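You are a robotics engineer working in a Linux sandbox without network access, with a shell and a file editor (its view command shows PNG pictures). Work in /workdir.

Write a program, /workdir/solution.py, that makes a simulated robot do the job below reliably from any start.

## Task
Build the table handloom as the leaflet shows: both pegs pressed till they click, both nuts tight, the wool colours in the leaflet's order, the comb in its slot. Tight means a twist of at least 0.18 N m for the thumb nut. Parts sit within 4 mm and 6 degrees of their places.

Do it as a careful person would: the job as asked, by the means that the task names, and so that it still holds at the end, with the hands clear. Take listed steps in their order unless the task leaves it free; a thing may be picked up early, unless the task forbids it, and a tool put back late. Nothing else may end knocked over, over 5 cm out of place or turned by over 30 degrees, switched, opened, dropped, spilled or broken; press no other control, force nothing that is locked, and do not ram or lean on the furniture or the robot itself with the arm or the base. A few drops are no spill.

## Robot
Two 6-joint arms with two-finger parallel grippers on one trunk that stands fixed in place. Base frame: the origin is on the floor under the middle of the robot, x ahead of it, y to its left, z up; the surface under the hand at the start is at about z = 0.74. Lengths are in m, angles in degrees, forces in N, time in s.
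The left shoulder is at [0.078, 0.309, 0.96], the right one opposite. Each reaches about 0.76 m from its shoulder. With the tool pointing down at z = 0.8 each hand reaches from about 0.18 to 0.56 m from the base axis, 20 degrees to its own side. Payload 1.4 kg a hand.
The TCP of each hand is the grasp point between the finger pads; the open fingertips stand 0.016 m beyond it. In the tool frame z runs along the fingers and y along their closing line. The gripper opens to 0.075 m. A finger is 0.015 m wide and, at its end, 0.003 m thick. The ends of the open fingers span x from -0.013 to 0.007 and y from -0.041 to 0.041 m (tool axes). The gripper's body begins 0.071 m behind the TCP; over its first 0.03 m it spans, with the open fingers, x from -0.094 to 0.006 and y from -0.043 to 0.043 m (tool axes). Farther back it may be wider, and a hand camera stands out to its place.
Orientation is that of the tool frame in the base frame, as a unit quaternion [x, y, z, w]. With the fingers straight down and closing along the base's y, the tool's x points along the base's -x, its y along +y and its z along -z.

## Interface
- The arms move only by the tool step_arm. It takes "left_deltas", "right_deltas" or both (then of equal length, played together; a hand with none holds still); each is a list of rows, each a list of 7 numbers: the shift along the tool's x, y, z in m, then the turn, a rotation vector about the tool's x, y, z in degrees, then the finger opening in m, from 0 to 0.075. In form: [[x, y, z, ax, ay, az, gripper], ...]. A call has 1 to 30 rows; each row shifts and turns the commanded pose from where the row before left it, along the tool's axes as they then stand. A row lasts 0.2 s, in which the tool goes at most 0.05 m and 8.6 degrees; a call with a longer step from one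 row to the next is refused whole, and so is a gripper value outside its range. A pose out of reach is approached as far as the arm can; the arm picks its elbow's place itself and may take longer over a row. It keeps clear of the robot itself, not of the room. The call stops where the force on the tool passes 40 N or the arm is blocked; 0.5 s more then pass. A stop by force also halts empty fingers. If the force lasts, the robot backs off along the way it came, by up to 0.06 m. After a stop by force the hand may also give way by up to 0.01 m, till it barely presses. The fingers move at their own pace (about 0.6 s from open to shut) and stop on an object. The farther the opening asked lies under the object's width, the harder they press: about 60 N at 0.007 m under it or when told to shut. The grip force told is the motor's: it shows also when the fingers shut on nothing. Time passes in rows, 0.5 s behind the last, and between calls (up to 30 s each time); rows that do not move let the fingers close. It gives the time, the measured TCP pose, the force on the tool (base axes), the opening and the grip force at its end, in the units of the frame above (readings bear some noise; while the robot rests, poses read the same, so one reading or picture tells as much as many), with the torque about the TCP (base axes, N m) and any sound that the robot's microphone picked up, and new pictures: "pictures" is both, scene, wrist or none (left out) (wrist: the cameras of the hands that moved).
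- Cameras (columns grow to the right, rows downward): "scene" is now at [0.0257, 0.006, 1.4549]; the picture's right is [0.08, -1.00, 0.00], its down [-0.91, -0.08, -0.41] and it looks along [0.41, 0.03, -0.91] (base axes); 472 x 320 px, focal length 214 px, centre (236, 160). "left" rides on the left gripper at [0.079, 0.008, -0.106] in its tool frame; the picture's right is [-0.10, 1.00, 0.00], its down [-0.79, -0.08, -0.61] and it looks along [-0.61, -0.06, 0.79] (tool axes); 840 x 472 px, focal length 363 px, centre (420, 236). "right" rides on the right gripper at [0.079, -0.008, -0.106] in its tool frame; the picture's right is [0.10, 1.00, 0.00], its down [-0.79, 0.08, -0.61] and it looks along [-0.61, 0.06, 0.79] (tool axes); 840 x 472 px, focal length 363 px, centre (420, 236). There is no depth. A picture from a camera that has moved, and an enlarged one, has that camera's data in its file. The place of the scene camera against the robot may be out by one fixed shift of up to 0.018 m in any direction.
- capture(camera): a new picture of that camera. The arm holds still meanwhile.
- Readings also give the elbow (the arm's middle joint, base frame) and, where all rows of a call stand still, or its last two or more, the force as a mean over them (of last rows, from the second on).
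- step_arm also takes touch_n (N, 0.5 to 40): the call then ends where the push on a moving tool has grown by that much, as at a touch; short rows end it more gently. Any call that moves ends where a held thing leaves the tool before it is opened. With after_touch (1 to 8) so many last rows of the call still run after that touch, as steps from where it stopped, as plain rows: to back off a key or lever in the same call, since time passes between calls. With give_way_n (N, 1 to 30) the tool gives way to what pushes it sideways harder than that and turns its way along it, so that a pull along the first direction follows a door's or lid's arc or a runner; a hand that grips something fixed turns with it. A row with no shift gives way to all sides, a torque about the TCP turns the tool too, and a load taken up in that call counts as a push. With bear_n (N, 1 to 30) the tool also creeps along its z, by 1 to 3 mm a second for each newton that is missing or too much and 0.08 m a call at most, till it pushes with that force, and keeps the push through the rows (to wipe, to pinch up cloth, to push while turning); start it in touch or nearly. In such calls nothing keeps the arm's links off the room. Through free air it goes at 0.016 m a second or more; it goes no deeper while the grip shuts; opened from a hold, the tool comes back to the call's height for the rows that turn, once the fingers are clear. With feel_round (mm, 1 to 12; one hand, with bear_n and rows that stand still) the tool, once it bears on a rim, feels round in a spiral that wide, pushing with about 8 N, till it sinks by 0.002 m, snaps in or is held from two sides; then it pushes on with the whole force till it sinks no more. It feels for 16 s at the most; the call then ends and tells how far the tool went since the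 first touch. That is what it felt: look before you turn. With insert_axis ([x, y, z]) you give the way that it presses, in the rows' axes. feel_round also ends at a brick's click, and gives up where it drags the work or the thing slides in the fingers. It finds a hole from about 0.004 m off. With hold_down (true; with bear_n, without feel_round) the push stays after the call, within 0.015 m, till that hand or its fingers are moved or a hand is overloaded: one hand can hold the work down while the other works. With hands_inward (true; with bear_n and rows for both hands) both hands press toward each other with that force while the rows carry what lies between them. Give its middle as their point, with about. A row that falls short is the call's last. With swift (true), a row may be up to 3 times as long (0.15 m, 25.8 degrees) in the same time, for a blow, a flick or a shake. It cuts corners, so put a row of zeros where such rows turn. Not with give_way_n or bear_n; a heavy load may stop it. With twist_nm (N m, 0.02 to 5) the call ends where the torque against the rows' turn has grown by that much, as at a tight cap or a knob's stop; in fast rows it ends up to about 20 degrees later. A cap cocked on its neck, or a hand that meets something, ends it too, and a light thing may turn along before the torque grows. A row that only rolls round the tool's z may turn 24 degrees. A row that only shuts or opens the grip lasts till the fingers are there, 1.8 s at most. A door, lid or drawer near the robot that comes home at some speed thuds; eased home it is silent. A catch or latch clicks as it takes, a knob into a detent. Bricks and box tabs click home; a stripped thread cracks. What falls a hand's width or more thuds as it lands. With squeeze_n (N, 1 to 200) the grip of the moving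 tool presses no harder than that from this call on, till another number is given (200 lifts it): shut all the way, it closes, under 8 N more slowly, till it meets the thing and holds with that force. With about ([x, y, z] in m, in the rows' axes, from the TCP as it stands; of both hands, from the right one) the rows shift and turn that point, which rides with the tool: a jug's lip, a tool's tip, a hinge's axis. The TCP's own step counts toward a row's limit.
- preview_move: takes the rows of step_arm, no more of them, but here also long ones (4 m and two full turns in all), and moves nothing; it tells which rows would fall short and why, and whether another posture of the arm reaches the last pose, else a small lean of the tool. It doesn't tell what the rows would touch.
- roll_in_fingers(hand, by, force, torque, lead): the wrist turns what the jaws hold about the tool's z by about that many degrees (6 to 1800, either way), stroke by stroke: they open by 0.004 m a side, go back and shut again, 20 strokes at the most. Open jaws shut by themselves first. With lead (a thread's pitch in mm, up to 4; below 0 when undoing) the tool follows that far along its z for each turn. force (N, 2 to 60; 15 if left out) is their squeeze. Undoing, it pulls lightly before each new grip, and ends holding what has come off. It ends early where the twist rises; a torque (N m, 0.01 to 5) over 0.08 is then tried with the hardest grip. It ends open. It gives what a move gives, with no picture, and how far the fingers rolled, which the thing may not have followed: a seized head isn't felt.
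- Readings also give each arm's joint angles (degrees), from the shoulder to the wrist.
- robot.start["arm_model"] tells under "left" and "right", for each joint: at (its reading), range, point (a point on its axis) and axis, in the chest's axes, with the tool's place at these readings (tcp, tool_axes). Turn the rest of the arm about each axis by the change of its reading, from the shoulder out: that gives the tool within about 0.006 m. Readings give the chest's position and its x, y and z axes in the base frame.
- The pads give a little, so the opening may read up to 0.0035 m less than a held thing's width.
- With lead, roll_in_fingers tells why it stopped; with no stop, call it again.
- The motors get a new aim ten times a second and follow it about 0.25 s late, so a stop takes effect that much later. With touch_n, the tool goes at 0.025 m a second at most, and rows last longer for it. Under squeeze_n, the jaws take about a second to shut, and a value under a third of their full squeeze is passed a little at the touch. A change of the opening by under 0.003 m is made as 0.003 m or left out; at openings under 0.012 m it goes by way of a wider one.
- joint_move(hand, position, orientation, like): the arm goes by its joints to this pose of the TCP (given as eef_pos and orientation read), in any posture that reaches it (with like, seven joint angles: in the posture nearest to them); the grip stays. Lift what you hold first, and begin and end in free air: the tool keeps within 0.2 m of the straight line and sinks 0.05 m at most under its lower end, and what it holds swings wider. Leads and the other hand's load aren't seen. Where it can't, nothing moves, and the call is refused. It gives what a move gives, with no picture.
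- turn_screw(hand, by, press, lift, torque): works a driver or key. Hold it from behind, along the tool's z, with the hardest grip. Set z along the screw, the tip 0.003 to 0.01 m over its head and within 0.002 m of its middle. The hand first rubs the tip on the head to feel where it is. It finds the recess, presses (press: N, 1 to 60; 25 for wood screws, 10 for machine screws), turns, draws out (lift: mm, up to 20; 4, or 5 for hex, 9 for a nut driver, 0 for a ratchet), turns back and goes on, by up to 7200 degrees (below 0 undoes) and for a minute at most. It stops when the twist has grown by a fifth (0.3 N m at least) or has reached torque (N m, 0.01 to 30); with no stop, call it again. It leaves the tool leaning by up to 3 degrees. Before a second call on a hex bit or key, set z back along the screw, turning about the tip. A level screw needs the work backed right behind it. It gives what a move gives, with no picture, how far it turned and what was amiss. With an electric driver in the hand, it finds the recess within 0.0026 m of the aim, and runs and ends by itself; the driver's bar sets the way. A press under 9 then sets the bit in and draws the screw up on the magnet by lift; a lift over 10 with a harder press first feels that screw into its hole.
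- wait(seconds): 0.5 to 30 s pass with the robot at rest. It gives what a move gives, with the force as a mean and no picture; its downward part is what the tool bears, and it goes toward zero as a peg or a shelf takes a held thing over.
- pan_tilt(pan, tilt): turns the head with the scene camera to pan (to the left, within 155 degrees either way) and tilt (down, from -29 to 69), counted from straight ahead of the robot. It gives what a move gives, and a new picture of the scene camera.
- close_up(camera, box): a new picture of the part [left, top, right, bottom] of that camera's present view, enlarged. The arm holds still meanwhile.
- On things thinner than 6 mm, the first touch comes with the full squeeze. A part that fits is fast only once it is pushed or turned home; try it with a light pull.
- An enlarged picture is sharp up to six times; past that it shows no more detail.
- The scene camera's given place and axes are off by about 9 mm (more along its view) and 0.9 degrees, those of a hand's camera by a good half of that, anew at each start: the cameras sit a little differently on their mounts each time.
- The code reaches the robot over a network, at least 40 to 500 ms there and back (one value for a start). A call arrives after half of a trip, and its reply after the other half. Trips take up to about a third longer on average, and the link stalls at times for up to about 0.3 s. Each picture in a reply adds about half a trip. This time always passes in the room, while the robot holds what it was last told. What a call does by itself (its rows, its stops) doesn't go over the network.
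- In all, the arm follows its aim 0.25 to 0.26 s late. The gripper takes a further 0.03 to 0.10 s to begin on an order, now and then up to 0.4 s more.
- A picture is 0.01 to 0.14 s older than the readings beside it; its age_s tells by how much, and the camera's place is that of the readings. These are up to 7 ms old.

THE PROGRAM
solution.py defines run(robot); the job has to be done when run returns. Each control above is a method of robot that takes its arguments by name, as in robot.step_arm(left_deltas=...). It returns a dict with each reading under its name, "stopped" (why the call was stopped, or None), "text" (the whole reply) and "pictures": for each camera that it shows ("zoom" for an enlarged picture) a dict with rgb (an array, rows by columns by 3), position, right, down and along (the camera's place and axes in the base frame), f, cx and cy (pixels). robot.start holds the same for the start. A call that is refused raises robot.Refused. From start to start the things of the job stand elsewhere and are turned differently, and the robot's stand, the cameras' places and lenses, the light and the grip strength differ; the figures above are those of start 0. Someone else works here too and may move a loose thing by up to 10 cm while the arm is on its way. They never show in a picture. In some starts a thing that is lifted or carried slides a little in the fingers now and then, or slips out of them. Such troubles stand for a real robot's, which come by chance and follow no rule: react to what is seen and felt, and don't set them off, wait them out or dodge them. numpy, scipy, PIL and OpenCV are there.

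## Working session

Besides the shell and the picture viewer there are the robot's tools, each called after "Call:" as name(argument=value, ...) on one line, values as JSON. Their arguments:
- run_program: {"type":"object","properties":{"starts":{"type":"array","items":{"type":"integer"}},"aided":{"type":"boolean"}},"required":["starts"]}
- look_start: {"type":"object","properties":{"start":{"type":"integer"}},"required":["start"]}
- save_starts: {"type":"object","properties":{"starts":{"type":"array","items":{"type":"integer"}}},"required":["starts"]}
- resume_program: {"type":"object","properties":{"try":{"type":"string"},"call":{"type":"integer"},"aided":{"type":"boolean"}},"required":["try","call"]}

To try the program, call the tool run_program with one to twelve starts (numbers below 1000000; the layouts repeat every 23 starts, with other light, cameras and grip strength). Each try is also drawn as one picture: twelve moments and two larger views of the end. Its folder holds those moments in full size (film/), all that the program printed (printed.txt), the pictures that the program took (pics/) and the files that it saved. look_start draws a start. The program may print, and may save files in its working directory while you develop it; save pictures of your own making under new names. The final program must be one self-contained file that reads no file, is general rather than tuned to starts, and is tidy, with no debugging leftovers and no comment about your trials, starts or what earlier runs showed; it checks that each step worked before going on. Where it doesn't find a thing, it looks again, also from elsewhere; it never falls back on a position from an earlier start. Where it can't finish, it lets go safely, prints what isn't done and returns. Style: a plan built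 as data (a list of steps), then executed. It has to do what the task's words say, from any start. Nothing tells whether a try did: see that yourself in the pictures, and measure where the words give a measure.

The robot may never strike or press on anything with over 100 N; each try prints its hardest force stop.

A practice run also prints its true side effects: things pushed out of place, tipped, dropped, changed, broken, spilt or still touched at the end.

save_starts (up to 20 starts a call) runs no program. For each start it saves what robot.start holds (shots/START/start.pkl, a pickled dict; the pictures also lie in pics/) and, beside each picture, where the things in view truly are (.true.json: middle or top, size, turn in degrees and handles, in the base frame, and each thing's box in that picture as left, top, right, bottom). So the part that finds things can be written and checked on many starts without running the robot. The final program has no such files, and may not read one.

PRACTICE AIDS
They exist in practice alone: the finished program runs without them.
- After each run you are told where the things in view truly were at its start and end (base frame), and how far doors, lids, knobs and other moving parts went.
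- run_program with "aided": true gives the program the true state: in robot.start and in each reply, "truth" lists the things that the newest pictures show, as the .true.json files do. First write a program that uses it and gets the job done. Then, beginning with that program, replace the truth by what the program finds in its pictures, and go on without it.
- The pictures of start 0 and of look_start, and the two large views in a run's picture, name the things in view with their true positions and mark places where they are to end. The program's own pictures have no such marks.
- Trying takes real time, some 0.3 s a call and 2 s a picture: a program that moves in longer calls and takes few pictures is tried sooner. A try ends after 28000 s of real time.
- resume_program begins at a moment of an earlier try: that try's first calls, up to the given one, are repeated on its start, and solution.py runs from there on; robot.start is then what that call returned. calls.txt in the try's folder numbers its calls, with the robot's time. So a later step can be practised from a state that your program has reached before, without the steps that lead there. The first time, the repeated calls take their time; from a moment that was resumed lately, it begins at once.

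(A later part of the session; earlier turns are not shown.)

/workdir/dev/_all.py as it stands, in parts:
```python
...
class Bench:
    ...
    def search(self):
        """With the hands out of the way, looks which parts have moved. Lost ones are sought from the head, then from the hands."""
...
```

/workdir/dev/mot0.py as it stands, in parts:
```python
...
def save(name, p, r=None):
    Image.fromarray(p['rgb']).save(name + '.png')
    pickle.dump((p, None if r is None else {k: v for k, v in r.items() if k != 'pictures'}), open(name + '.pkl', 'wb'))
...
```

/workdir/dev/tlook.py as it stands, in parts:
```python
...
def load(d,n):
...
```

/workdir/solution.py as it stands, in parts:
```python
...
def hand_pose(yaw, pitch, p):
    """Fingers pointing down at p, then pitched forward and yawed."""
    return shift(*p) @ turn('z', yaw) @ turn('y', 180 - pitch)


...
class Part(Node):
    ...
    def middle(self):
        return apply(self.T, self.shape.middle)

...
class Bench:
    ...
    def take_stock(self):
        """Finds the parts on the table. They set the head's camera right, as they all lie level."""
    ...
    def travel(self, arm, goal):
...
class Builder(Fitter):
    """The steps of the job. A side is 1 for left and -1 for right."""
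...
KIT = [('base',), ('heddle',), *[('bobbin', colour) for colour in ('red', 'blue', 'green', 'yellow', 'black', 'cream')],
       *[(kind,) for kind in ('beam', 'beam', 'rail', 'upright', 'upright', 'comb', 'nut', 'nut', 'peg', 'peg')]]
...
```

View /workdir/tmp_ends.png

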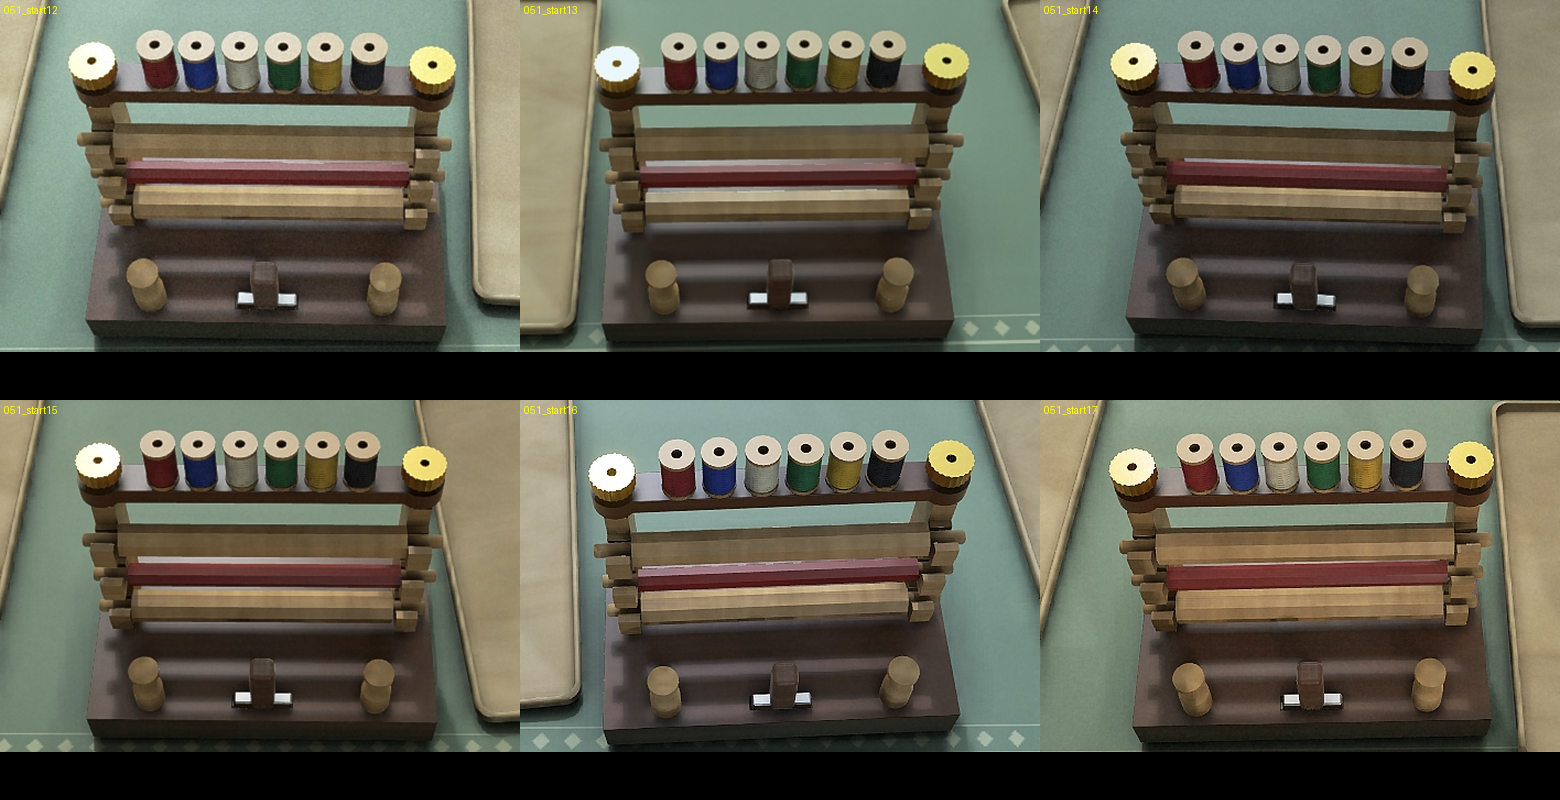

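```bash
cd /workdir && cat > dev/leaf.py <<'E'
import sys,glob,json,re,numpy as np
from PIL import Image,ImageDraw
runs=sys.argv[1:]
W,H=520,400
out=Image.new('RGB',(W*3,H*((len(runs)+2)//3)))
for i,r in enumerate(runs):
    fs=sorted(glob.glob(f'runs/{r}/pics/*.png'),key=lambda f:int(re.search(r'/(\d+)_',f[f.rindex('/'):])[1]))
    print(r,[f[f.rindex('/')+1:] for f in fs[:12]])
    for f in fs[3:10]:
        j=json.load(open(f[:-4]+'.json')); im=Image.open(f)
        print('  ',f[-12:],im.size,j['f'],j['cx'],j['cy'])
    break
E
python dev/leaf.py 051_start12; sed -n 1,60p src/55_survey.py
```

```text
051_start12 ['000_scene.png', '000_left.png', '000_right.png', '006_scene.png', '007_zoom.png', '008_zoom.png', '009_zoom.png', '010_zoom.png', '011_zoom.png', '012_zoom.png', '016_left.png', '021_left.png']
   06_scene.png (472, 320) 198.7 236.0 160.0
   007_zoom.png (472, 320) 719.7 720.5 175.4
   008_zoom.png (472, 320) 719.7 268.4 175.4
   009_zoom.png (472, 320) 720.0 -184.0 175.4
   010_zoom.png (472, 320) 719.7 720.5 106.6
   011_zoom.png (472, 320) 719.7 268.4 106.6
   012_zoom.png (472, 320) 720.0 -184.0 106.5
# ---------------------------------------------------------------- finding parts

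# For each kind: a point inside it that shows its colour, and the ways it may lie, the usual one first
# (its turn, and after how many degrees of yaw it looks the same again).
RESTS = {
    'base': ((0, 0, DECK), [(SAME, 360)]),
    'upright': ((0, 0, .085), [(turn('x', 90), 360), (turn('x', -90), 360), (turn('y', 90), 360), (turn('y', -90), 360)]),
    'rail': ((0, 0, .007), [(SAME, 180), (turn('y', 90), 360), (turn('y', 118), 360)]),
    'beam': ((0, 0, 0), [(SAME, 180)]),
    'heddle': ((0, 0, 0), [(SAME, 180)]),
    'comb': ((0, 0, .06), [(turn('y', 90), 360)]),
    'nut': ((0, 0, .009), [(SAME, 0), (turn('x', 180), 0), (turn('x', 90), 360)]),
    'peg': ((0, 0, .015), [(SAME, 0), (turn('x', 90), 360)]),
    'bobbin': ((0, 0, .012), [(SAME, 0), (turn('x', 90), 180)]),
}
# How parts may lie with one end up on something.
LEANS = {
    'upright': [(turn('x', side + a), 360) for side in (90, -90) for a in (-26, -14, 14, 26)],
    'comb': [(turn('y', 90 + a), 360) for a in (-40, -22, 22, 40)],
    **{kind: [(turn('x', a), 360) for a in (11, 22, 35, 50, 65, 78)] for kind in ('rail', 'beam', 'heddle')},
    **{kind: [(turn('x', a), 360) for a in (25, 65, 115, 155)] for kind in SMALL},
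}
HEAP = .018   # about how much higher a part lies on top of others
# Redness, blueness and brightness against the table cloth's (logarithms), in the light and in the shade.
WOOD, WALNUT = [(.32, -.19, .1), (.40, -.34, -.65)], [(.2, .11, .15), (.40, -.06, -.6)]
TINTS = {
    'base': WALNUT, 'rail': WALNUT, 'comb': WALNUT, 'upright': WOOD, 'beam': WOOD, 'peg': WOOD,
    'heddle': [(.7, .08, -.6), (1.1, -.07, -1.5)], 'nut': [(.35, -.62, -.1), (.5, -.95, -.6)],
    'red': [(.8, .05, -.8), (1.3, .04, -1.9)], 'blue': [(-.03, .55, -.7), (-.05, .85, -1.7)],
    'cream': [(.19, -.05, .3), (.23, -.1, -.5)], 'green': [(-.3, -.25, -.3), (-.47, -.4, -1.2)],
    'yellow': [(.33, -.65, .1), (.4, -.92, -.7)], 'black': [(.12, .08, -1.), (.3, .08, -2.5)],
}
PAINTED = {'comb': (.04, .085), 'bobbin': (0, .018)}   # the heights between which a part shows its colour


def off_colour(tint, name):
    """How far tints lie from the range that this part shows."""
    weight = np.float32([1, 1, .12])
    a, b = np.float32(TINTS[name]) * weight
    along = np.clip((tint * weight - a) @ (b - a) / ((b - a) @ (b - a)), 0, 1)
    return np.linalg.norm(tint * weight - a - along[..., None] * (b - a), axis=-1) / (1 + norm(a[:2]) + 4 * max(0, -b[2] - .15))


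class Survey:
    """Searches by colour and shape in a view: the given one, or else a sharp one of the whole work area."""

    AREA = (.24, .78), (-.66, .72)

    def __init__(self, lens, view=None):
        self.view = view or View(stitch([lens.picture(box) for box in self.tiles(lens)]))
        self.view.lens = lens
        image = cv2.GaussianBlur(self.view.rgb.astype(np.float32), (0, 0), 1.2) + 2
        green = (image[..., 1] > image[..., 0] * 1.05) & (image[..., 1] > image[..., 2])
        image = np.log(image / np.median(image[green], 0).astype(np.float32))
        self.tints = np.dstack([image[..., 0] - image[..., 1], image[..., 2] - image[..., 1], image[..., 1]])

    def tiles(self, lens):
        frame = lens.frame
        uv = frame.pixel(apply(inv(lens.T), corners(*self.AREA, (TABLE,))))
        low, high = np.maximum(uv.min(0), 0), np.minimum(uv.max(0), frame.size)
```

```bash
cd /workdir && cat > dev/leaf.py <<'E'
import sys,glob,json,re,numpy as np,cv2
from PIL import Image,ImageDraw
runs=sys.argv[1:]
W,H=780,300
out=Image.new('RGB',(W*2,H*len(runs)//1))
ys,zs=np.meshgrid(np.linspace(.28,-.37,W),np.linspace(.99,.74,H))
P=np.dstack([.77+(zs-.74)*.25,ys,zs])
for i,r in enumerate(runs):
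    best=[]
    for f in glob.glob(f'runs/{r}/pics/*.png'):
        if 'scene' in f: continue
        j=json.load(open(f[:-4]+'.json')); R=np.array([j['right'],j['down'],j['along']])
        if j['position'][2]>1.3 : continue
        q=(P[::20,::20]-j['position'])@R.T
        im=Image.open(f); u=q[...,0]/q[...,2]*j['f']+j['cx']; v=q[...,1]/q[...,2]*j['f']+j['cy']
        ok=(q[...,2]>.05)&(u>0)&(u<im.width)&(v>0)&(v<im.height)
        if ok[7:,8:-8].mean()<.5: continue
        q=(P-j['position'])@R.T
        w=cv2.remap(np.array(im.convert('RGB')),np.float32(q[...,0]/q[...,2]*j['f']+j['cx']),np.float32(q[...,1]/q[...,2]*j['f']+j['cy']),cv2.INTER_CUBIC)
        g=w[120:].astype(float); white=(g.min(2)>.82*g.max(2))&(g.mean(2)>110)
        sharp=cv2.Laplacian(cv2.GaussianBlur(g.mean(2),(0,0),1),cv2.CV_64F)[cv2.dilate(np.uint8(white),np.ones((9,9)))>0]
        best.append((white.sum()*(sharp.std() if len(sharp) else 0),f,w))
    best.sort(key=lambda b:-b[0])
    for k,b in enumerate(best[:2]):
        im=Image.fromarray(b[2]); ImageDraw.Draw(im).text((4,4),b[1],fill='yellow'); out.paste(im,(k*W,i*H))
out.save('tmp_leaf.png')
E
python dev/leaf.py 051_start1{2,3,4,5,6,7}
```

```text
(no output)
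```

View /workdir/tmp_leaf.png

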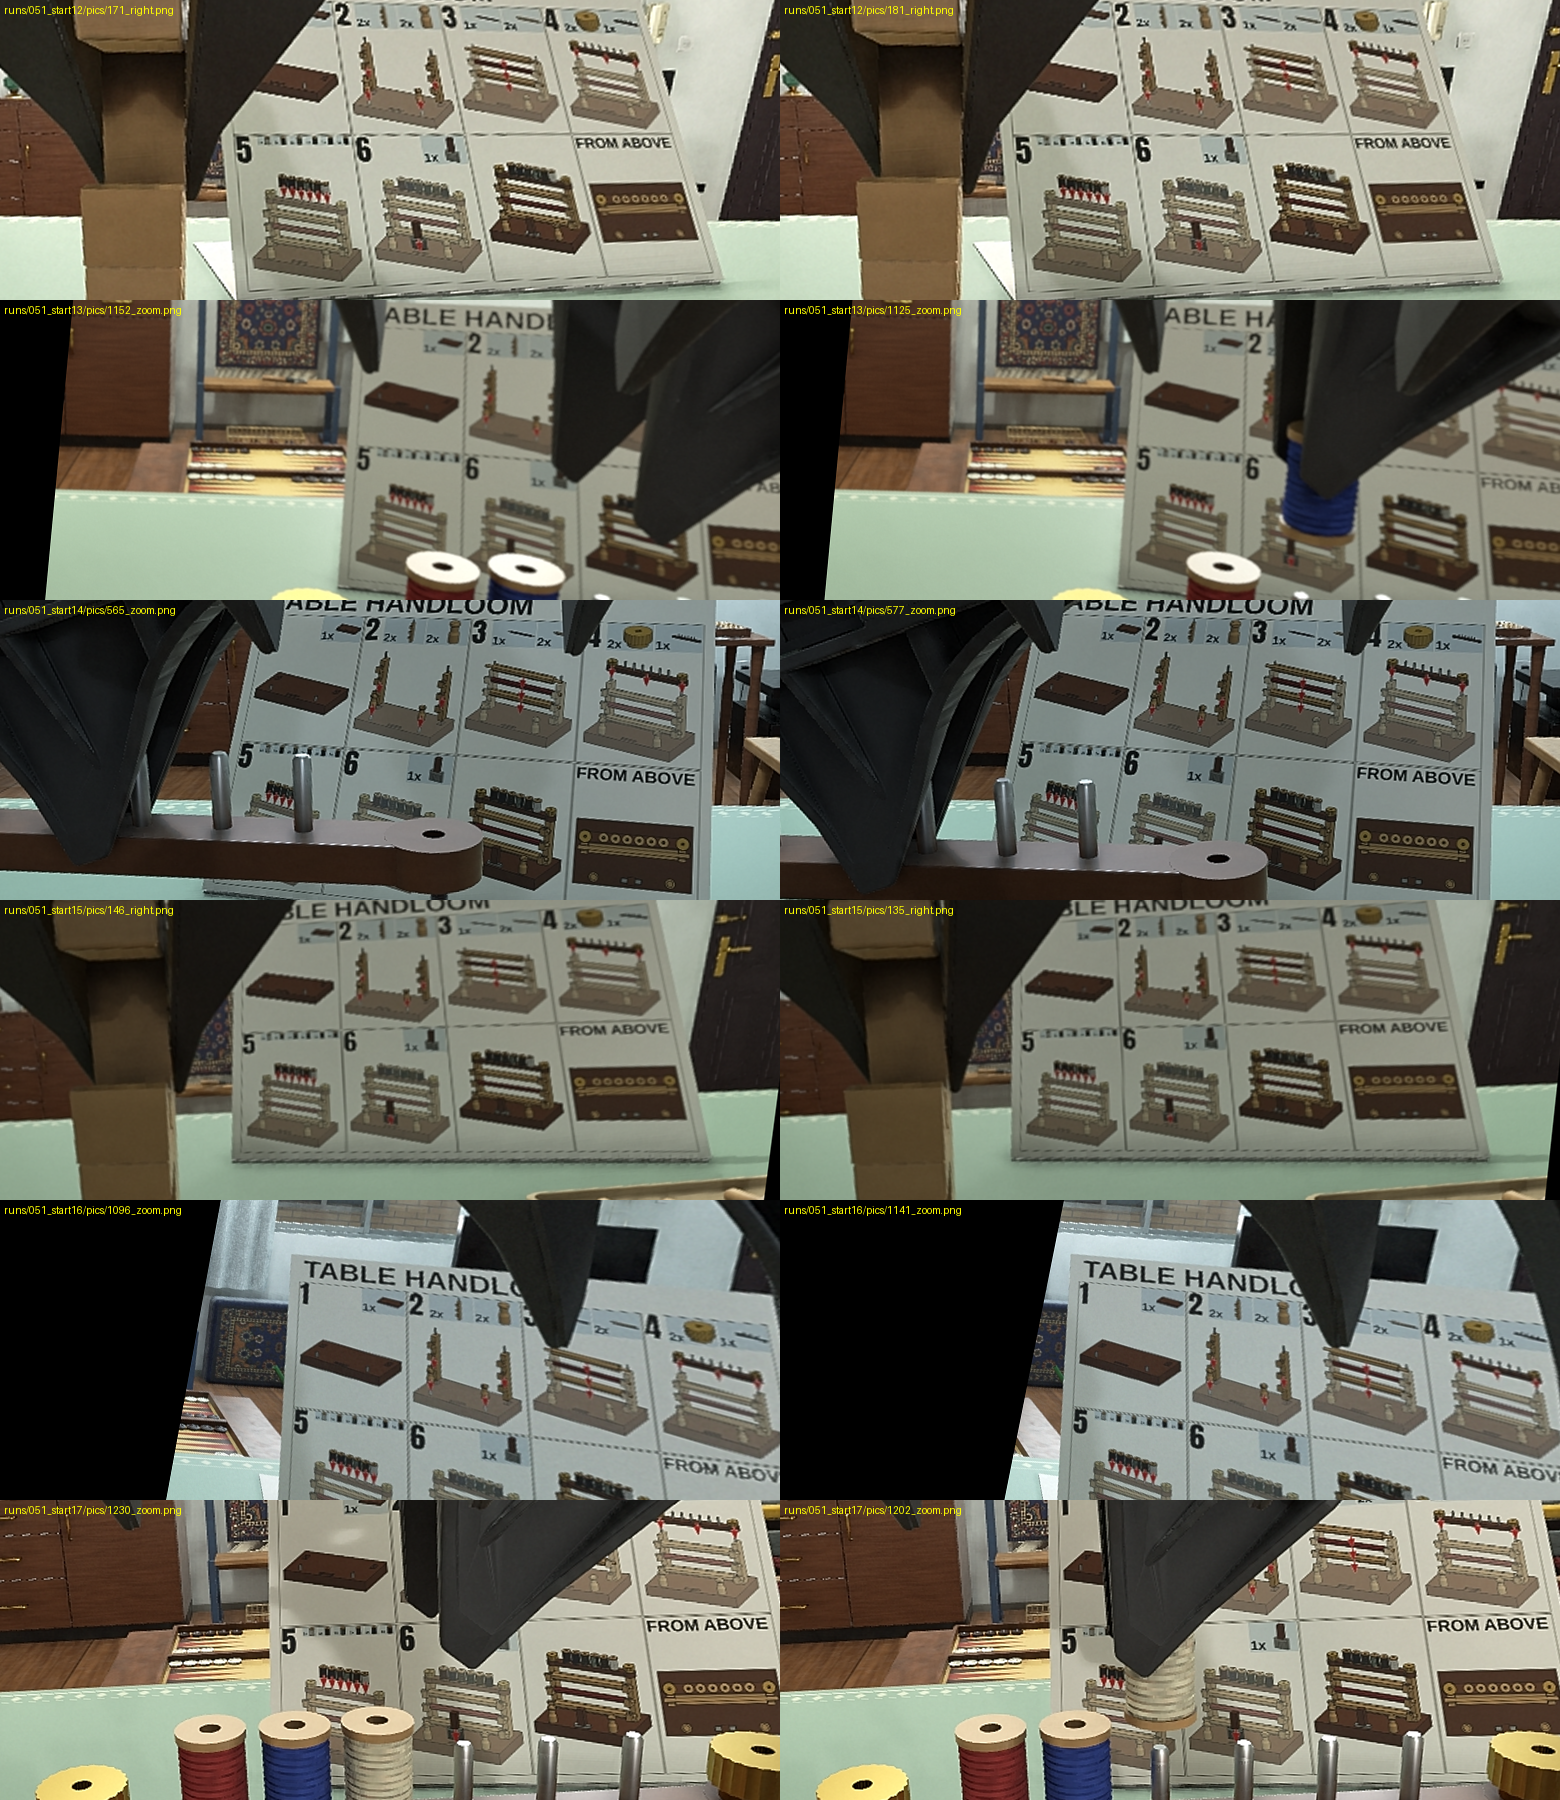

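```bash
cd /workdir && ls; ls runs | head -40; ls runs/001*/pics | head -60; ls dev
```

```text
dev
lg
log.txt
mont.py
pics
runs
shots
solution.py
src
start0
tmp_ends.png
tmp_leaf.png
v
002_start1
003_start0
004_start0
005_start0
006_start0
007_start0
007_start2
008_start0
009_start0
009_start1
009_start10
009_start11
009_start2
009_start3
009_start4
009_start5
009_start6
009_start7
009_start8
009_start9
010_start0
011_start0
011_start9
012_start4
012_start8
012_start9
013_start0
013_start1
014_start0
014_start1
015_start1
016_start1
017_start1
018_start0
018_start1
019_start0
020_start0
021_start0
022_start0
023_start0
_all.py
body.py
body2.py
build.py
cams.pkl
draw.py
drop.py
dry.py
dry0.pkl
dry1.pkl
dry10.pkl
dry11.pkl
dry2.pkl
dry3.old
dry3.pkl
dry4.pkl
dry5.pkl
dry6.pkl
dry7.pkl
dry8.pkl
dry9.pkl
e1.py
e2.py
e3.py
e4.py
ed.py
ends.py
err.pkl
fit.py
fitcomb.py
full.py
geo.pkl
geo.py
guard.py
hooks.py
kin.py
leaf.py
lib.py
m1.py
m10.py
m11.py
m2.py
m3.py
m4.py
m5.py
m6.py
m7.py
m8.py
m9.py
mot0.py
multi.py
old
p1.py
p10.py
p2.py
p3.py
p4.py
p5.py
p6.py
p7.py
p8.py
p9.py
patchck.py
sv.py
t.py
texam.py
tfirst.py
tl.py
tlook.py
tmerit.py
top.py
tr.py
truth.py
tstock.py
tsurvey.py
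tw.py
tz.py
vis.pyls: cannot access 'runs/001*/pics': No such file or directory
```

```bash
cd /workdir && cp solution.py /tmp/solution_clean_v1.py && cp solution.py dev/final_v1.py && cat > /tmp/probe.py <<'E'

def run(robot):
    from PIL import Image
    b = Builder(robot, KIT)
    b.take_stock()
    arm = b.arms[1]
    y0 = b.base.middle[1] - .06
    b.travel(arm, hand_pose(0, 75, (.52, -.1, .90)))
    p = robot.capture(camera='right')['pictures']['right']
    Image.fromarray(p['rgb']).save('whole.png')
    for i, (l, t) in enumerate((l, t) for t in (60, 180) for l in (100, 310, 520)):
        z = robot.close_up(camera='right', box=[l, t, l + 230, t + 140])['pictures']['zoom']
        Image.fromarray(z['rgb']).save(f'z{i}.png')
E
cat /tmp/solution_clean_v1.py /tmp/probe.py > solution.py; grep -n "def hand_pose" -A8 solution.py; grep -n "def picture" -A14 solution.py
```

```text
100:def hand_pose(yaw, pitch, p):
101-    """Fingers pointing down at p, then pitched forward and yawed."""
102-    return shift(*p) @ turn('z', yaw) @ turn('y', 180 - pitch)
103-
104-
105-# ---------------------------------------------------------------- shapes
106-
107-def corners(x, y, z):
108-    return list(itertools.product(x, y, z))
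864:    def picture(self, box=None):
865-        if box is None:
866-            return self.robot.capture(camera=self.name)['pictures'][self.name]
867-        return self.robot.close_up(camera=self.name, box=box)['pictures']['zoom']
868-
869-    def view(self, points=None, margin=.02):
870-        view = View(self.picture(None if points is None else self.window(points, margin)))
871-        view.lens = self
872-        return view
873-
874-
875-class Part(Node):
876-    def __init__(self, kind, colour=None, shape=None):
877-        self.kind, self.colour, self.shape, self.fitted = kind, colour or kind, shape or SHAPES[kind], False
878-        self.name = f'{colour} {kind}' if colour else kind
```

```bash
cd /workdir && cat > /tmp/probe.py <<'E'

def run(robot):
    from PIL import Image
    b = Builder(robot, KIT)
    b.take_stock()
    arm = b.arms[1]
    b.travel(arm, hand_pose(0, 35, (.62, -.04, .90)))
    p = robot.capture(camera='right')['pictures']['right']
    for i, (l, t) in enumerate((l, t) for t in (130, 250) for l in (60, 240, 420, 600)):
        z = robot.close_up(camera='right', box=[l, t, l + 230, t + 140])['pictures']['zoom']
E
cat /tmp/solution_clean_v1.py /tmp/probe.py > solution.py
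```

```text
(no output)
```

Call:
run_program(starts=[12,14], aided=true)

```text
start 12: the program crashed; ended at 29 s after 15 calls; force stops 0; side effects: none; picture: runs/052_start12/film.png
truly, at the start (base frame, m): loom base middle [0.547, 0.066, 0.767], turned -75.0 degrees; warp beam middle [0.506, -0.177, 0.757], turned -4.0 degrees; red heddle rod middle [0.503, -0.224, 0.754], turned -4.0 degrees; warp beam middle [0.499, -0.27, 0.757], turned -4.0 degrees; loom upright middle [0.539, 0.462, 0.754], turned -88.0 degrees; loom upright middle [0.536, 0.373, 0.754], turned -88.0 degrees; bobbin rail middle [0.496, 0.279, 0.766], turned -2.0 degrees; red wool bobbin middle [0.6, -0.332, 0.764], turned -94.0 degrees; blue wool bobbin middle [0.44, -0.32, 0.764], turned -94.0 degrees; cream wool bobbin middle [0.516, -0.386, 0.764], turned -94.0 degrees; green wool bobbin middle [0.595, -0.392, 0.764], turned -94.0 degrees; yellow wool bobbin middle [0.436, -0.38, 0.764], turned -94.0 degrees; black wool bobbin middle [0.52, -0.326, 0.764], turned -94.0 degrees; small beating comb middle [0.369, 0.374, 0.755], turned 178.0 degrees; warping peg middle [0.361, -0.314, 0.77], turned -94.0 degrees; thumb nut middle [0.359, 0.478, 0.755], turned -92.0 degrees
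truly, at the end (base frame, m): loom base middle [0.547, 0.066, 0.767], turned -75.0 degrees; warp beam middle [0.506, -0.177, 0.757], turned -4.0 degrees; red heddle rod middle [0.503, -0.224, 0.754], turned -4.0 degrees; warp beam middle [0.499, -0.27, 0.757], turned -4.0 degrees; loom upright middle [0.539, 0.462, 0.754], turned -88.0 degrees; loom upright middle [0.536, 0.373, 0.754], turned -88.0 degrees; bobbin rail middle [0.496, 0.279, 0.766], turned -2.0 degrees; red wool bobbin middle [0.6, -0.332, 0.764], turned -94.0 degrees; blue wool bobbin middle [0.44, -0.32, 0.764], turned -94.0 degrees; cream wool bobbin middle [0.516, -0.386, 0.764], turned -94.0 degrees; green wool bobbin middle [0.595, -0.392, 0.764], turned -94.0 degrees; yellow wool bobbin middle [0.436, -0.38, 0.764], turned -94.0 degrees; black wool bobbin middle [0.52, -0.326, 0.764], turned -94.0 degrees; small beating comb middle [0.369, 0.374, 0.755], turned 178.0 degrees; warping peg middle [0.361, -0.314, 0.77], turned -94.0 degrees; thumb nut middle [0.359, 0.478, 0.755], turned -92.0 degrees
Traceback (most recent call last):
  File "solution.py", line 2401, in run
    b.travel(arm, hand_pose(0, 35, (.62, -.04, .90)))
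    ~~~~~~~~^^^^^^^^^^^^^^^^^^^^^^^^^^^^^^^^^^^^^^^^^
  File "solution.py", line 1526, in travel
    raise Trouble(f'the {arm.side} hand has no free way')
<run_path>.Trouble: the right hand has no free way

start 14: the program crashed; ended at 29 s after 15 calls; force stops 0; side effects: none; picture: runs/052_start14/film.png
truly, at the start (base frame, m): loom base middle [0.55, 0.074, 0.767], turned -79.0 degrees; warp beam middle [0.484, -0.154, 0.757], turned 0.0 degrees; red heddle rod middle [0.484, -0.2, 0.754], turned 0.0 degrees; warp beam middle [0.485, -0.247, 0.757], turned 0.0 degrees; loom upright middle [0.531, 0.471, 0.754], turned -90.0 degrees; loom upright middle [0.526, 0.383, 0.754], turned -90.0 degrees; bobbin rail middle [0.484, 0.289, 0.766], turned -4.0 degrees; red wool bobbin middle [0.59, -0.3, 0.764], turned -90.0 degrees; blue wool bobbin middle [0.43, -0.301, 0.764], turned -90.0 degrees; cream wool bobbin middle [0.511, -0.361, 0.764], turned -90.0 degrees; green wool bobbin middle [0.591, -0.36, 0.764], turned -90.0 degrees; yellow wool bobbin middle [0.431, -0.361, 0.764], turned -90.0 degrees; black wool bobbin middle [0.51, -0.3, 0.764], turned -90.0 degrees; small beating comb middle [0.36, 0.387, 0.755], turned 176.0 degrees; warping peg middle [0.35, -0.302, 0.77], turned -90.0 degrees; thumb nut middle [0.351, 0.491, 0.755], turned -94.0 degrees
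truly, at the end (base frame, m): loom base middle [0.55, 0.074, 0.767], turned -79.0 degrees; warp beam middle [0.484, -0.154, 0.757], turned 0.0 degrees; red heddle rod middle [0.484, -0.2, 0.754], turned 0.0 degrees; warp beam middle [0.485, -0.247, 0.757], turned 0.0 degrees; loom upright middle [0.531, 0.471, 0.754], turned -90.0 degrees; loom upright middle [0.526, 0.383, 0.754], turned -90.0 degrees; bobbin rail middle [0.484, 0.289, 0.766], turned -4.0 degrees; red wool bobbin middle [0.59, -0.3, 0.764], turned -90.0 degrees; blue wool bobbin middle [0.43, -0.301, 0.764], turned -90.0 degrees; cream wool bobbin middle [0.511, -0.361, 0.764], turned -90.0 degrees; green wool bobbin middle [0.591, -0.36, 0.764], turned -90.0 degrees; yellow wool bobbin middle [0.431, -0.361, 0.764], turned -90.0 degrees; black wool bobbin middle [0.51, -0.3, 0.764], turned -90.0 degrees; small beating comb middle [0.36, 0.387, 0.755], turned 176.0 degrees; warping peg middle [0.35, -0.302, 0.77], turned -90.0 degrees; thumb nut middle [0.351, 0.491, 0.755], turned -94.0 degrees
Traceback (most recent call last):
  File "solution.py", line 2401, in run
    b.travel(arm, hand_pose(0, 35, (.62, -.04, .90)))
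    ~~~~~~~~^^^^^^^^^^^^^^^^^^^^^^^^^^^^^^^^^^^^^^^^^
  File "solution.py", line 1526, in travel
    raise Trouble(f'the {arm.side} hand has no free way')
<run_path>.Trouble: the right hand has no free way
```

```bash
cd /workdir && cp /tmp/solution_clean_v1.py solution.py; ls runs/052_start12/pics | grep png | tr '\n' ' '
```

```text
000_left.png 000_right.png 000_scene.png 006_scene.png 007_zoom.png 008_zoom.png 009_zoom.png 010_zoom.png 011_zoom.png 012_zoom.png 
```

```bash
cd /workdir && cat > /tmp/probe.py <<'E'

def run(robot):
    b = Builder(robot, KIT)
    b.take_stock()
    arm = b.arms[1]
    for pitch, x, z in ((40, .58, .90), (40, .55, .92), (45, .52, .92), (45, .5, .95)):
        try:
            b.travel(arm, hand_pose(10, pitch, (x, -.1, z)))
            print(pitch, x, z)
            break
        except Trouble:
            pass
    p = robot.capture(camera='right')['pictures']['right']
    for i, (l, t) in enumerate((l, t) for t in (170, 280) for l in (180, 320, 460)):
        z = robot.close_up(camera='right', box=[l, t, l + 200, t + 130])['pictures']['zoom']
E
cat /tmp/solution_clean_v1.py /tmp/probe.py > solution.py
```

```text
(no output)
```

Call:
run_program(starts=[12], aided=true)

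```text
start 12: the program ran to its end; ended at 39 s after 21 calls; force stops 0; side effects: none; picture: runs/053_start12/film.png
truly, at the start (base frame, m): loom base middle [0.547, 0.066, 0.767], turned -75.0 degrees; warp beam middle [0.506, -0.177, 0.757], turned -4.0 degrees; red heddle rod middle [0.503, -0.224, 0.754], turned -4.0 degrees; warp beam middle [0.499, -0.27, 0.757], turned -4.0 degrees; loom upright middle [0.539, 0.462, 0.754], turned -88.0 degrees; loom upright middle [0.536, 0.373, 0.754], turned -88.0 degrees; bobbin rail middle [0.496, 0.279, 0.766], turned -2.0 degrees; red wool bobbin middle [0.6, -0.332, 0.764], turned -94.0 degrees; blue wool bobbin middle [0.44, -0.32, 0.764], turned -94.0 degrees; cream wool bobbin middle [0.516, -0.386, 0.764], turned -94.0 degrees; green wool bobbin middle [0.595, -0.392, 0.764], turned -94.0 degrees; yellow wool bobbin middle [0.436, -0.38, 0.764], turned -94.0 degrees; black wool bobbin middle [0.52, -0.326, 0.764], turned -94.0 degrees; small beating comb middle [0.369, 0.374, 0.755], turned 178.0 degrees; warping peg middle [0.361, -0.314, 0.77], turned -94.0 degrees; thumb nut middle [0.359, 0.478, 0.755], turned -92.0 degrees
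truly, at the end (base frame, m): loom base middle [0.547, 0.066, 0.767], turned -75.0 degrees; warp beam middle [0.506, -0.177, 0.757], turned -4.0 degrees; red heddle rod middle [0.503, -0.224, 0.754], turned -4.0 degrees; warp beam middle [0.499, -0.27, 0.757], turned -4.0 degrees; loom upright middle [0.539, 0.462, 0.754], turned -88.0 degrees; loom upright middle [0.536, 0.373, 0.754], turned -88.0 degrees; bobbin rail middle [0.496, 0.279, 0.766], turned -2.0 degrees; red wool bobbin middle [0.6, -0.332, 0.764], turned -94.0 degrees; blue wool bobbin middle [0.44, -0.32, 0.764], turned -94.0 degrees; cream wool bobbin middle [0.516, -0.386, 0.764], turned -94.0 degrees; green wool bobbin middle [0.595, -0.392, 0.764], turned -94.0 degrees; yellow wool bobbin middle [0.436, -0.38, 0.764], turned -94.0 degrees; black wool bobbin middle [0.52, -0.326, 0.764], turned -94.0 degrees; small beating comb middle [0.369, 0.374, 0.755], turned 178.0 degrees; warping peg middle [0.361, -0.314, 0.77], turned -94.0 degrees; thumb nut middle [0.359, 0.478, 0.755], turned -92.0 degrees
40 0.58 0.9
```

```bash
cd /workdir && cp /tmp/solution_clean_v1.py solution.py; ls runs/053_start12/pics | grep png | tr '\n' ' '; python - <<'E'
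import glob
from PIL import Image
fs=sorted(glob.glob('/workdir/runs/053_start12/pics/*.png'))[-7:]
out=Image.new('RGB',(1560,1140))
out.paste(Image.open(fs[0]),(0,0))
for i,f in enumerate(fs[1:]): out.paste(Image.open(f).resize((520,338)),(i%3*520,472+i//3*338))
out.save('/workdir/tmp_leaf2.png')
E
```

```text
000_left.png 000_right.png 000_scene.png 006_scene.png 007_zoom.png 008_zoom.png 009_zoom.png 010_zoom.png 011_zoom.png 012_zoom.png 018_right.png 019_zoom.png 020_zoom.png 021_zoom.png 022_zoom.png 023_zoom.png 024_zoom.png 
```

View /workdir/tmp_leaf2.png

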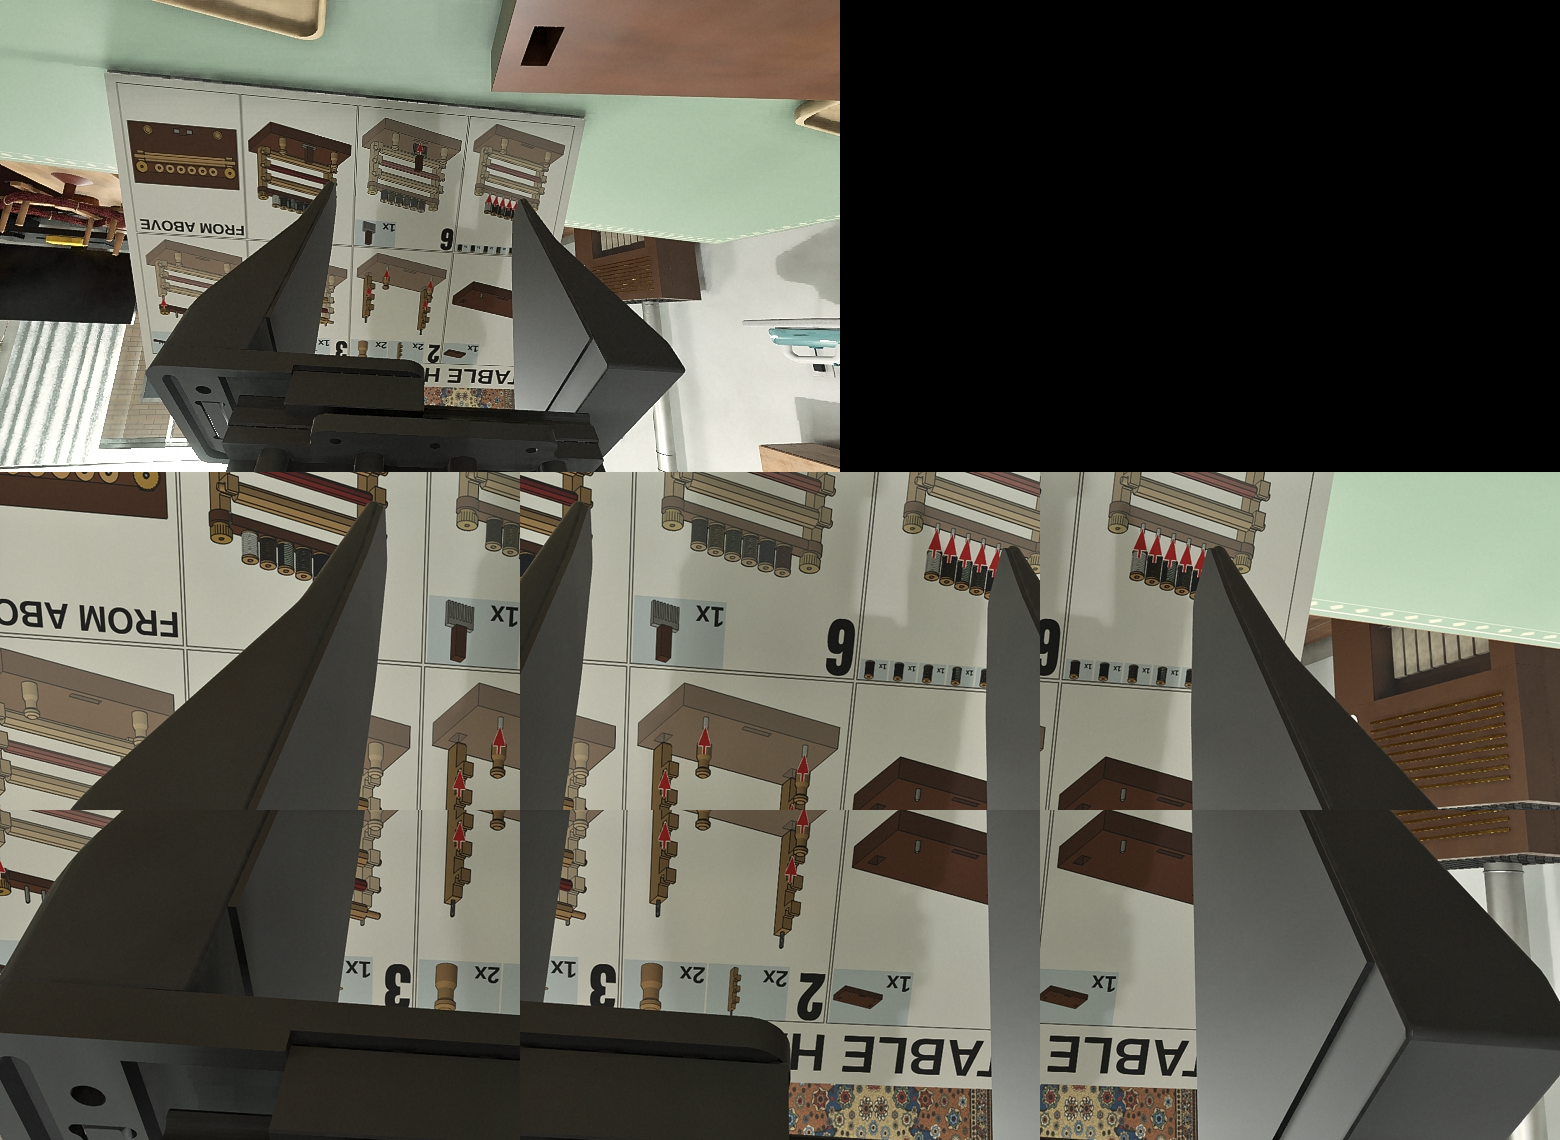

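```bash
cd /workdir && cat > /tmp/probe.py <<'E'

def run(robot):
    b = Builder(robot, KIT)
    b.take_stock()
    arm = b.arms[1]
    for pitch, x, z in ((45, .63, .92), (45, .6, .92), (45, .58, .93), (45, .55, .94), (45, .5, .95)):
        try:
            b.travel(arm, hand_pose(10, pitch, (x, -.1, z)))
            print(pitch, x, z)
            break
        except Trouble:
            pass
    p = robot.capture(camera='right')['pictures']['right']
    for i, (l, t) in enumerate((l, t) for t in (100, 150) for l in (230, 340, 450)):
        z = robot.close_up(camera='right', box=[l, t, l + 140, t + 79])['pictures']['zoom']
E
cat /tmp/solution_clean_v1.py /tmp/probe.py > solution.py
```

```text
(no output)
```

Call:
run_program(starts=[12], aided=true)

```text
start 12: the program ran to its end; ended at 41 s after 21 calls; force stops 0; side effects: none; picture: runs/054_start12/film.png
truly, at the start (base frame, m): loom base middle [0.547, 0.066, 0.767], turned -75.0 degrees; warp beam middle [0.506, -0.177, 0.757], turned -4.0 degrees; red heddle rod middle [0.503, -0.224, 0.754], turned -4.0 degrees; warp beam middle [0.499, -0.27, 0.757], turned -4.0 degrees; loom upright middle [0.539, 0.462, 0.754], turned -88.0 degrees; loom upright middle [0.536, 0.373, 0.754], turned -88.0 degrees; bobbin rail middle [0.496, 0.279, 0.766], turned -2.0 degrees; red wool bobbin middle [0.6, -0.332, 0.764], turned -94.0 degrees; blue wool bobbin middle [0.44, -0.32, 0.764], turned -94.0 degrees; cream wool bobbin middle [0.516, -0.386, 0.764], turned -94.0 degrees; green wool bobbin middle [0.595, -0.392, 0.764], turned -94.0 degrees; yellow wool bobbin middle [0.436, -0.38, 0.764], turned -94.0 degrees; black wool bobbin middle [0.52, -0.326, 0.764], turned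 -94.0 degrees; small beating comb middle [0.369, 0.374, 0.755], turned 178.0 degrees; warping peg middle [0.361, -0.314, 0.77], turned -94.0 degrees; thumb nut middle [0.359, 0.478, 0.755], turned -92.0 degrees
truly, at the end (base frame, m): loom base middle [0.547, 0.066, 0.767], turned -75.0 degrees; warp beam middle [0.506, -0.177, 0.757], turned -4.0 degrees; red heddle rod middle [0.503, -0.224, 0.754], turned -4.0 degrees; warp beam middle [0.499, -0.27, 0.757], turned -4.0 degrees; loom upright middle [0.539, 0.462, 0.754], turned -88.0 degrees; loom upright middle [0.536, 0.373, 0.754], turned -88.0 degrees; bobbin rail middle [0.496, 0.279, 0.766], turned -2.0 degrees; red wool bobbin middle [0.6, -0.332, 0.764], turned -94.0 degrees; blue wool bobbin middle [0.44, -0.32, 0.764], turned -94.0 degrees; black wool bobbin middle [0.52, -0.326, 0.764], turned -94.0 degrees; small beating comb middle [0.369, 0.374, 0.755], turned 178.0 degrees; warping peg middle [0.361, -0.314, 0.77], turned -94.0 degrees; thumb nut middle [0.359, 0.478, 0.755], turned -92.0 degrees; warping peg middle [0.356, -0.374, 0.77], turned -94.0 degrees; thumb nut middle [0.409, 0.476, 0.755], turned -92.0 degrees; loom leaflet middle [0.833, -0.117, 0.873], turned -82.0 degrees
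45 0.63 0.92
```

```bash
cd /workdir && cp /tmp/solution_clean_v1.py solution.py; python - <<'E'
import glob
from PIL import Image
fs=sorted(glob.glob('/workdir/runs/054_start12/pics/*.png'))[-7:]
out=Image.new('RGB',(1560,1060))
out.paste(Image.open(fs[0]),(0,0))
for i,f in enumerate(fs[1:]): out.paste(Image.open(f).resize((520,293)),(i%3*520,472+i//3*293))
out.save('/workdir/tmp_leaf2.png'); print(fs)
E
```

```text
['/workdir/runs/054_start12/pics/018_right.png', '/workdir/runs/054_start12/pics/019_zoom.png', '/workdir/runs/054_start12/pics/020_zoom.png', '/workdir/runs/054_start12/pics/021_zoom.png', '/workdir/runs/054_start12/pics/022_zoom.png', '/workdir/runs/054_start12/pics/024_zoom.png', '/workdir/runs/054_start12/pics/025_zoom.png']
```

View /workdir/tmp_leaf2.png

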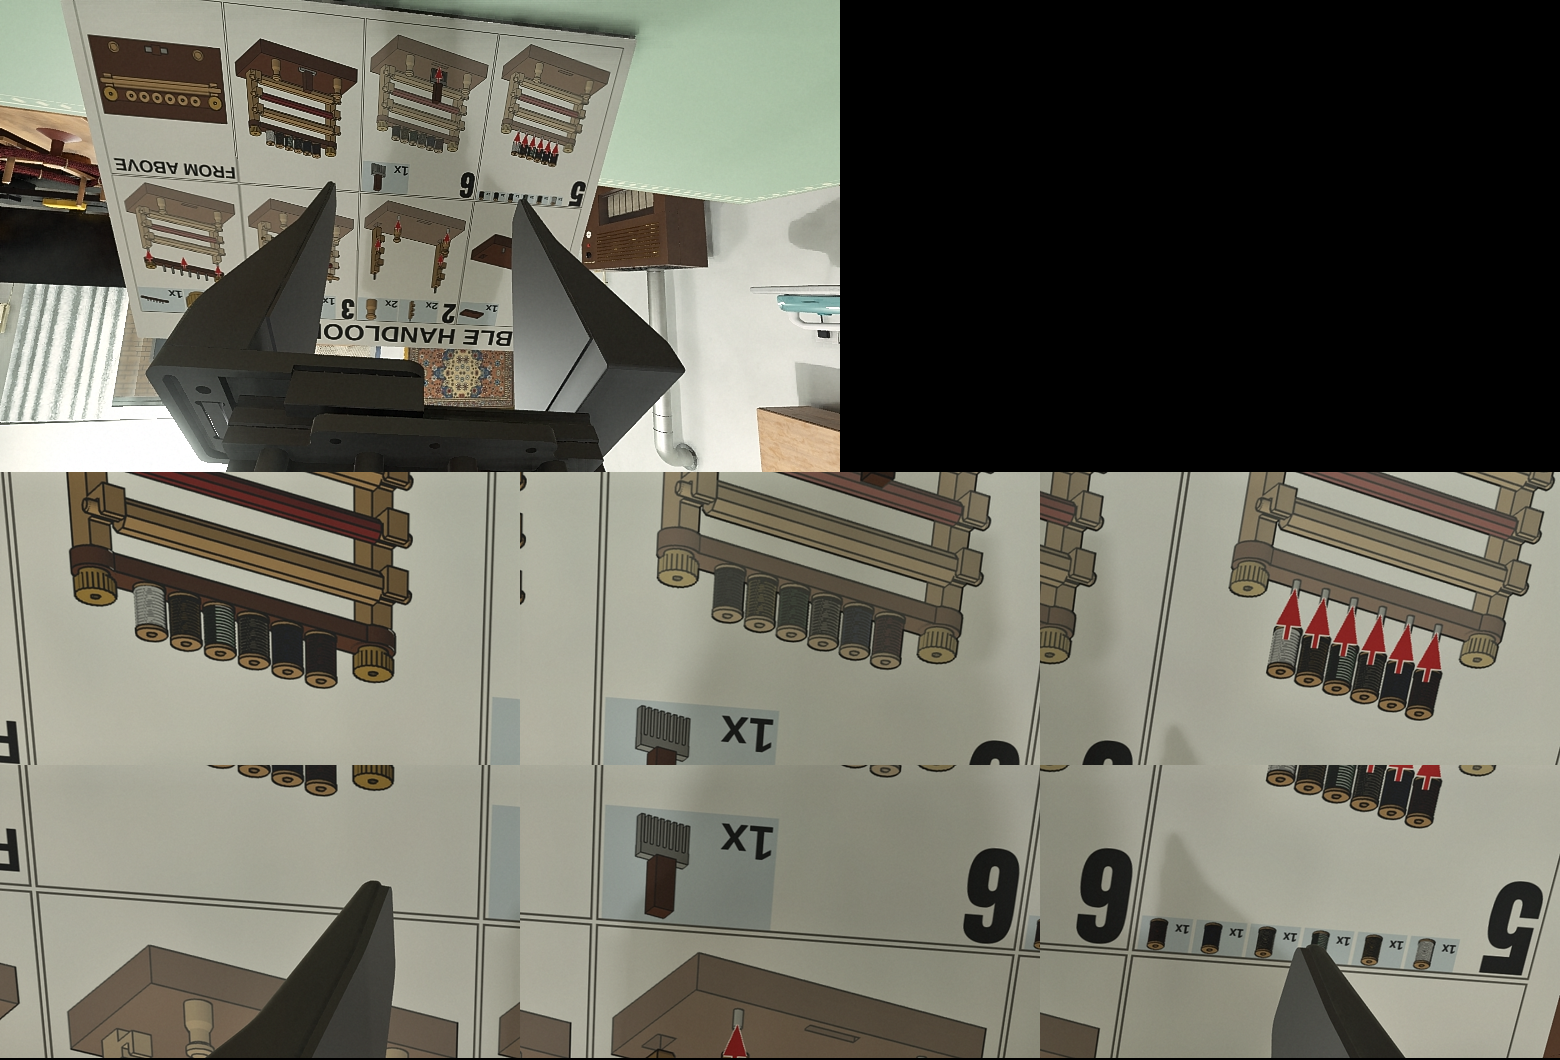

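```bash
cd /workdir && cat > /tmp/probe.py <<'E'

def run(robot):
    b = Builder(robot, KIT)
    b.take_stock()
    arm = b.arms[1]
    y = b.base.middle[1] - .14
    for pitch, x, z in ((45, .63, .92), (45, .6, .92), (45, .58, .93), (45, .55, .94), (45, .5, .95)):
        try:
            b.travel(arm, hand_pose(5, pitch, (x, y, z)))
            break
        except Trouble:
            pass
    rgb = robot.capture(camera='right')['pictures']['right']['rgb'].astype(float)
    red = ((rgb[..., 0] > 3 * rgb[..., 1]) & (rgb[..., 0] > 90)).astype(np.float32)
    red[260:] = 0; red[:, :250] = 0; red[:, 720:] = 0
    v, u = np.unravel_index(np.argmax(cv2.blur(red, (41, 21))), red.shape)
    robot.close_up(camera='right', box=[int(max(u - 290, 0)), int(max(v - 60, 0)), int(u + 40), int(v + 60)])
    robot.close_up(camera='right', box=[int(max(u - 190, 0)), int(max(v - 50, 0)), int(u - 50), int(v + 29)])
E
cat /tmp/solution_clean_v1.py /tmp/probe.py > solution.py
```

```text
(no output)
```

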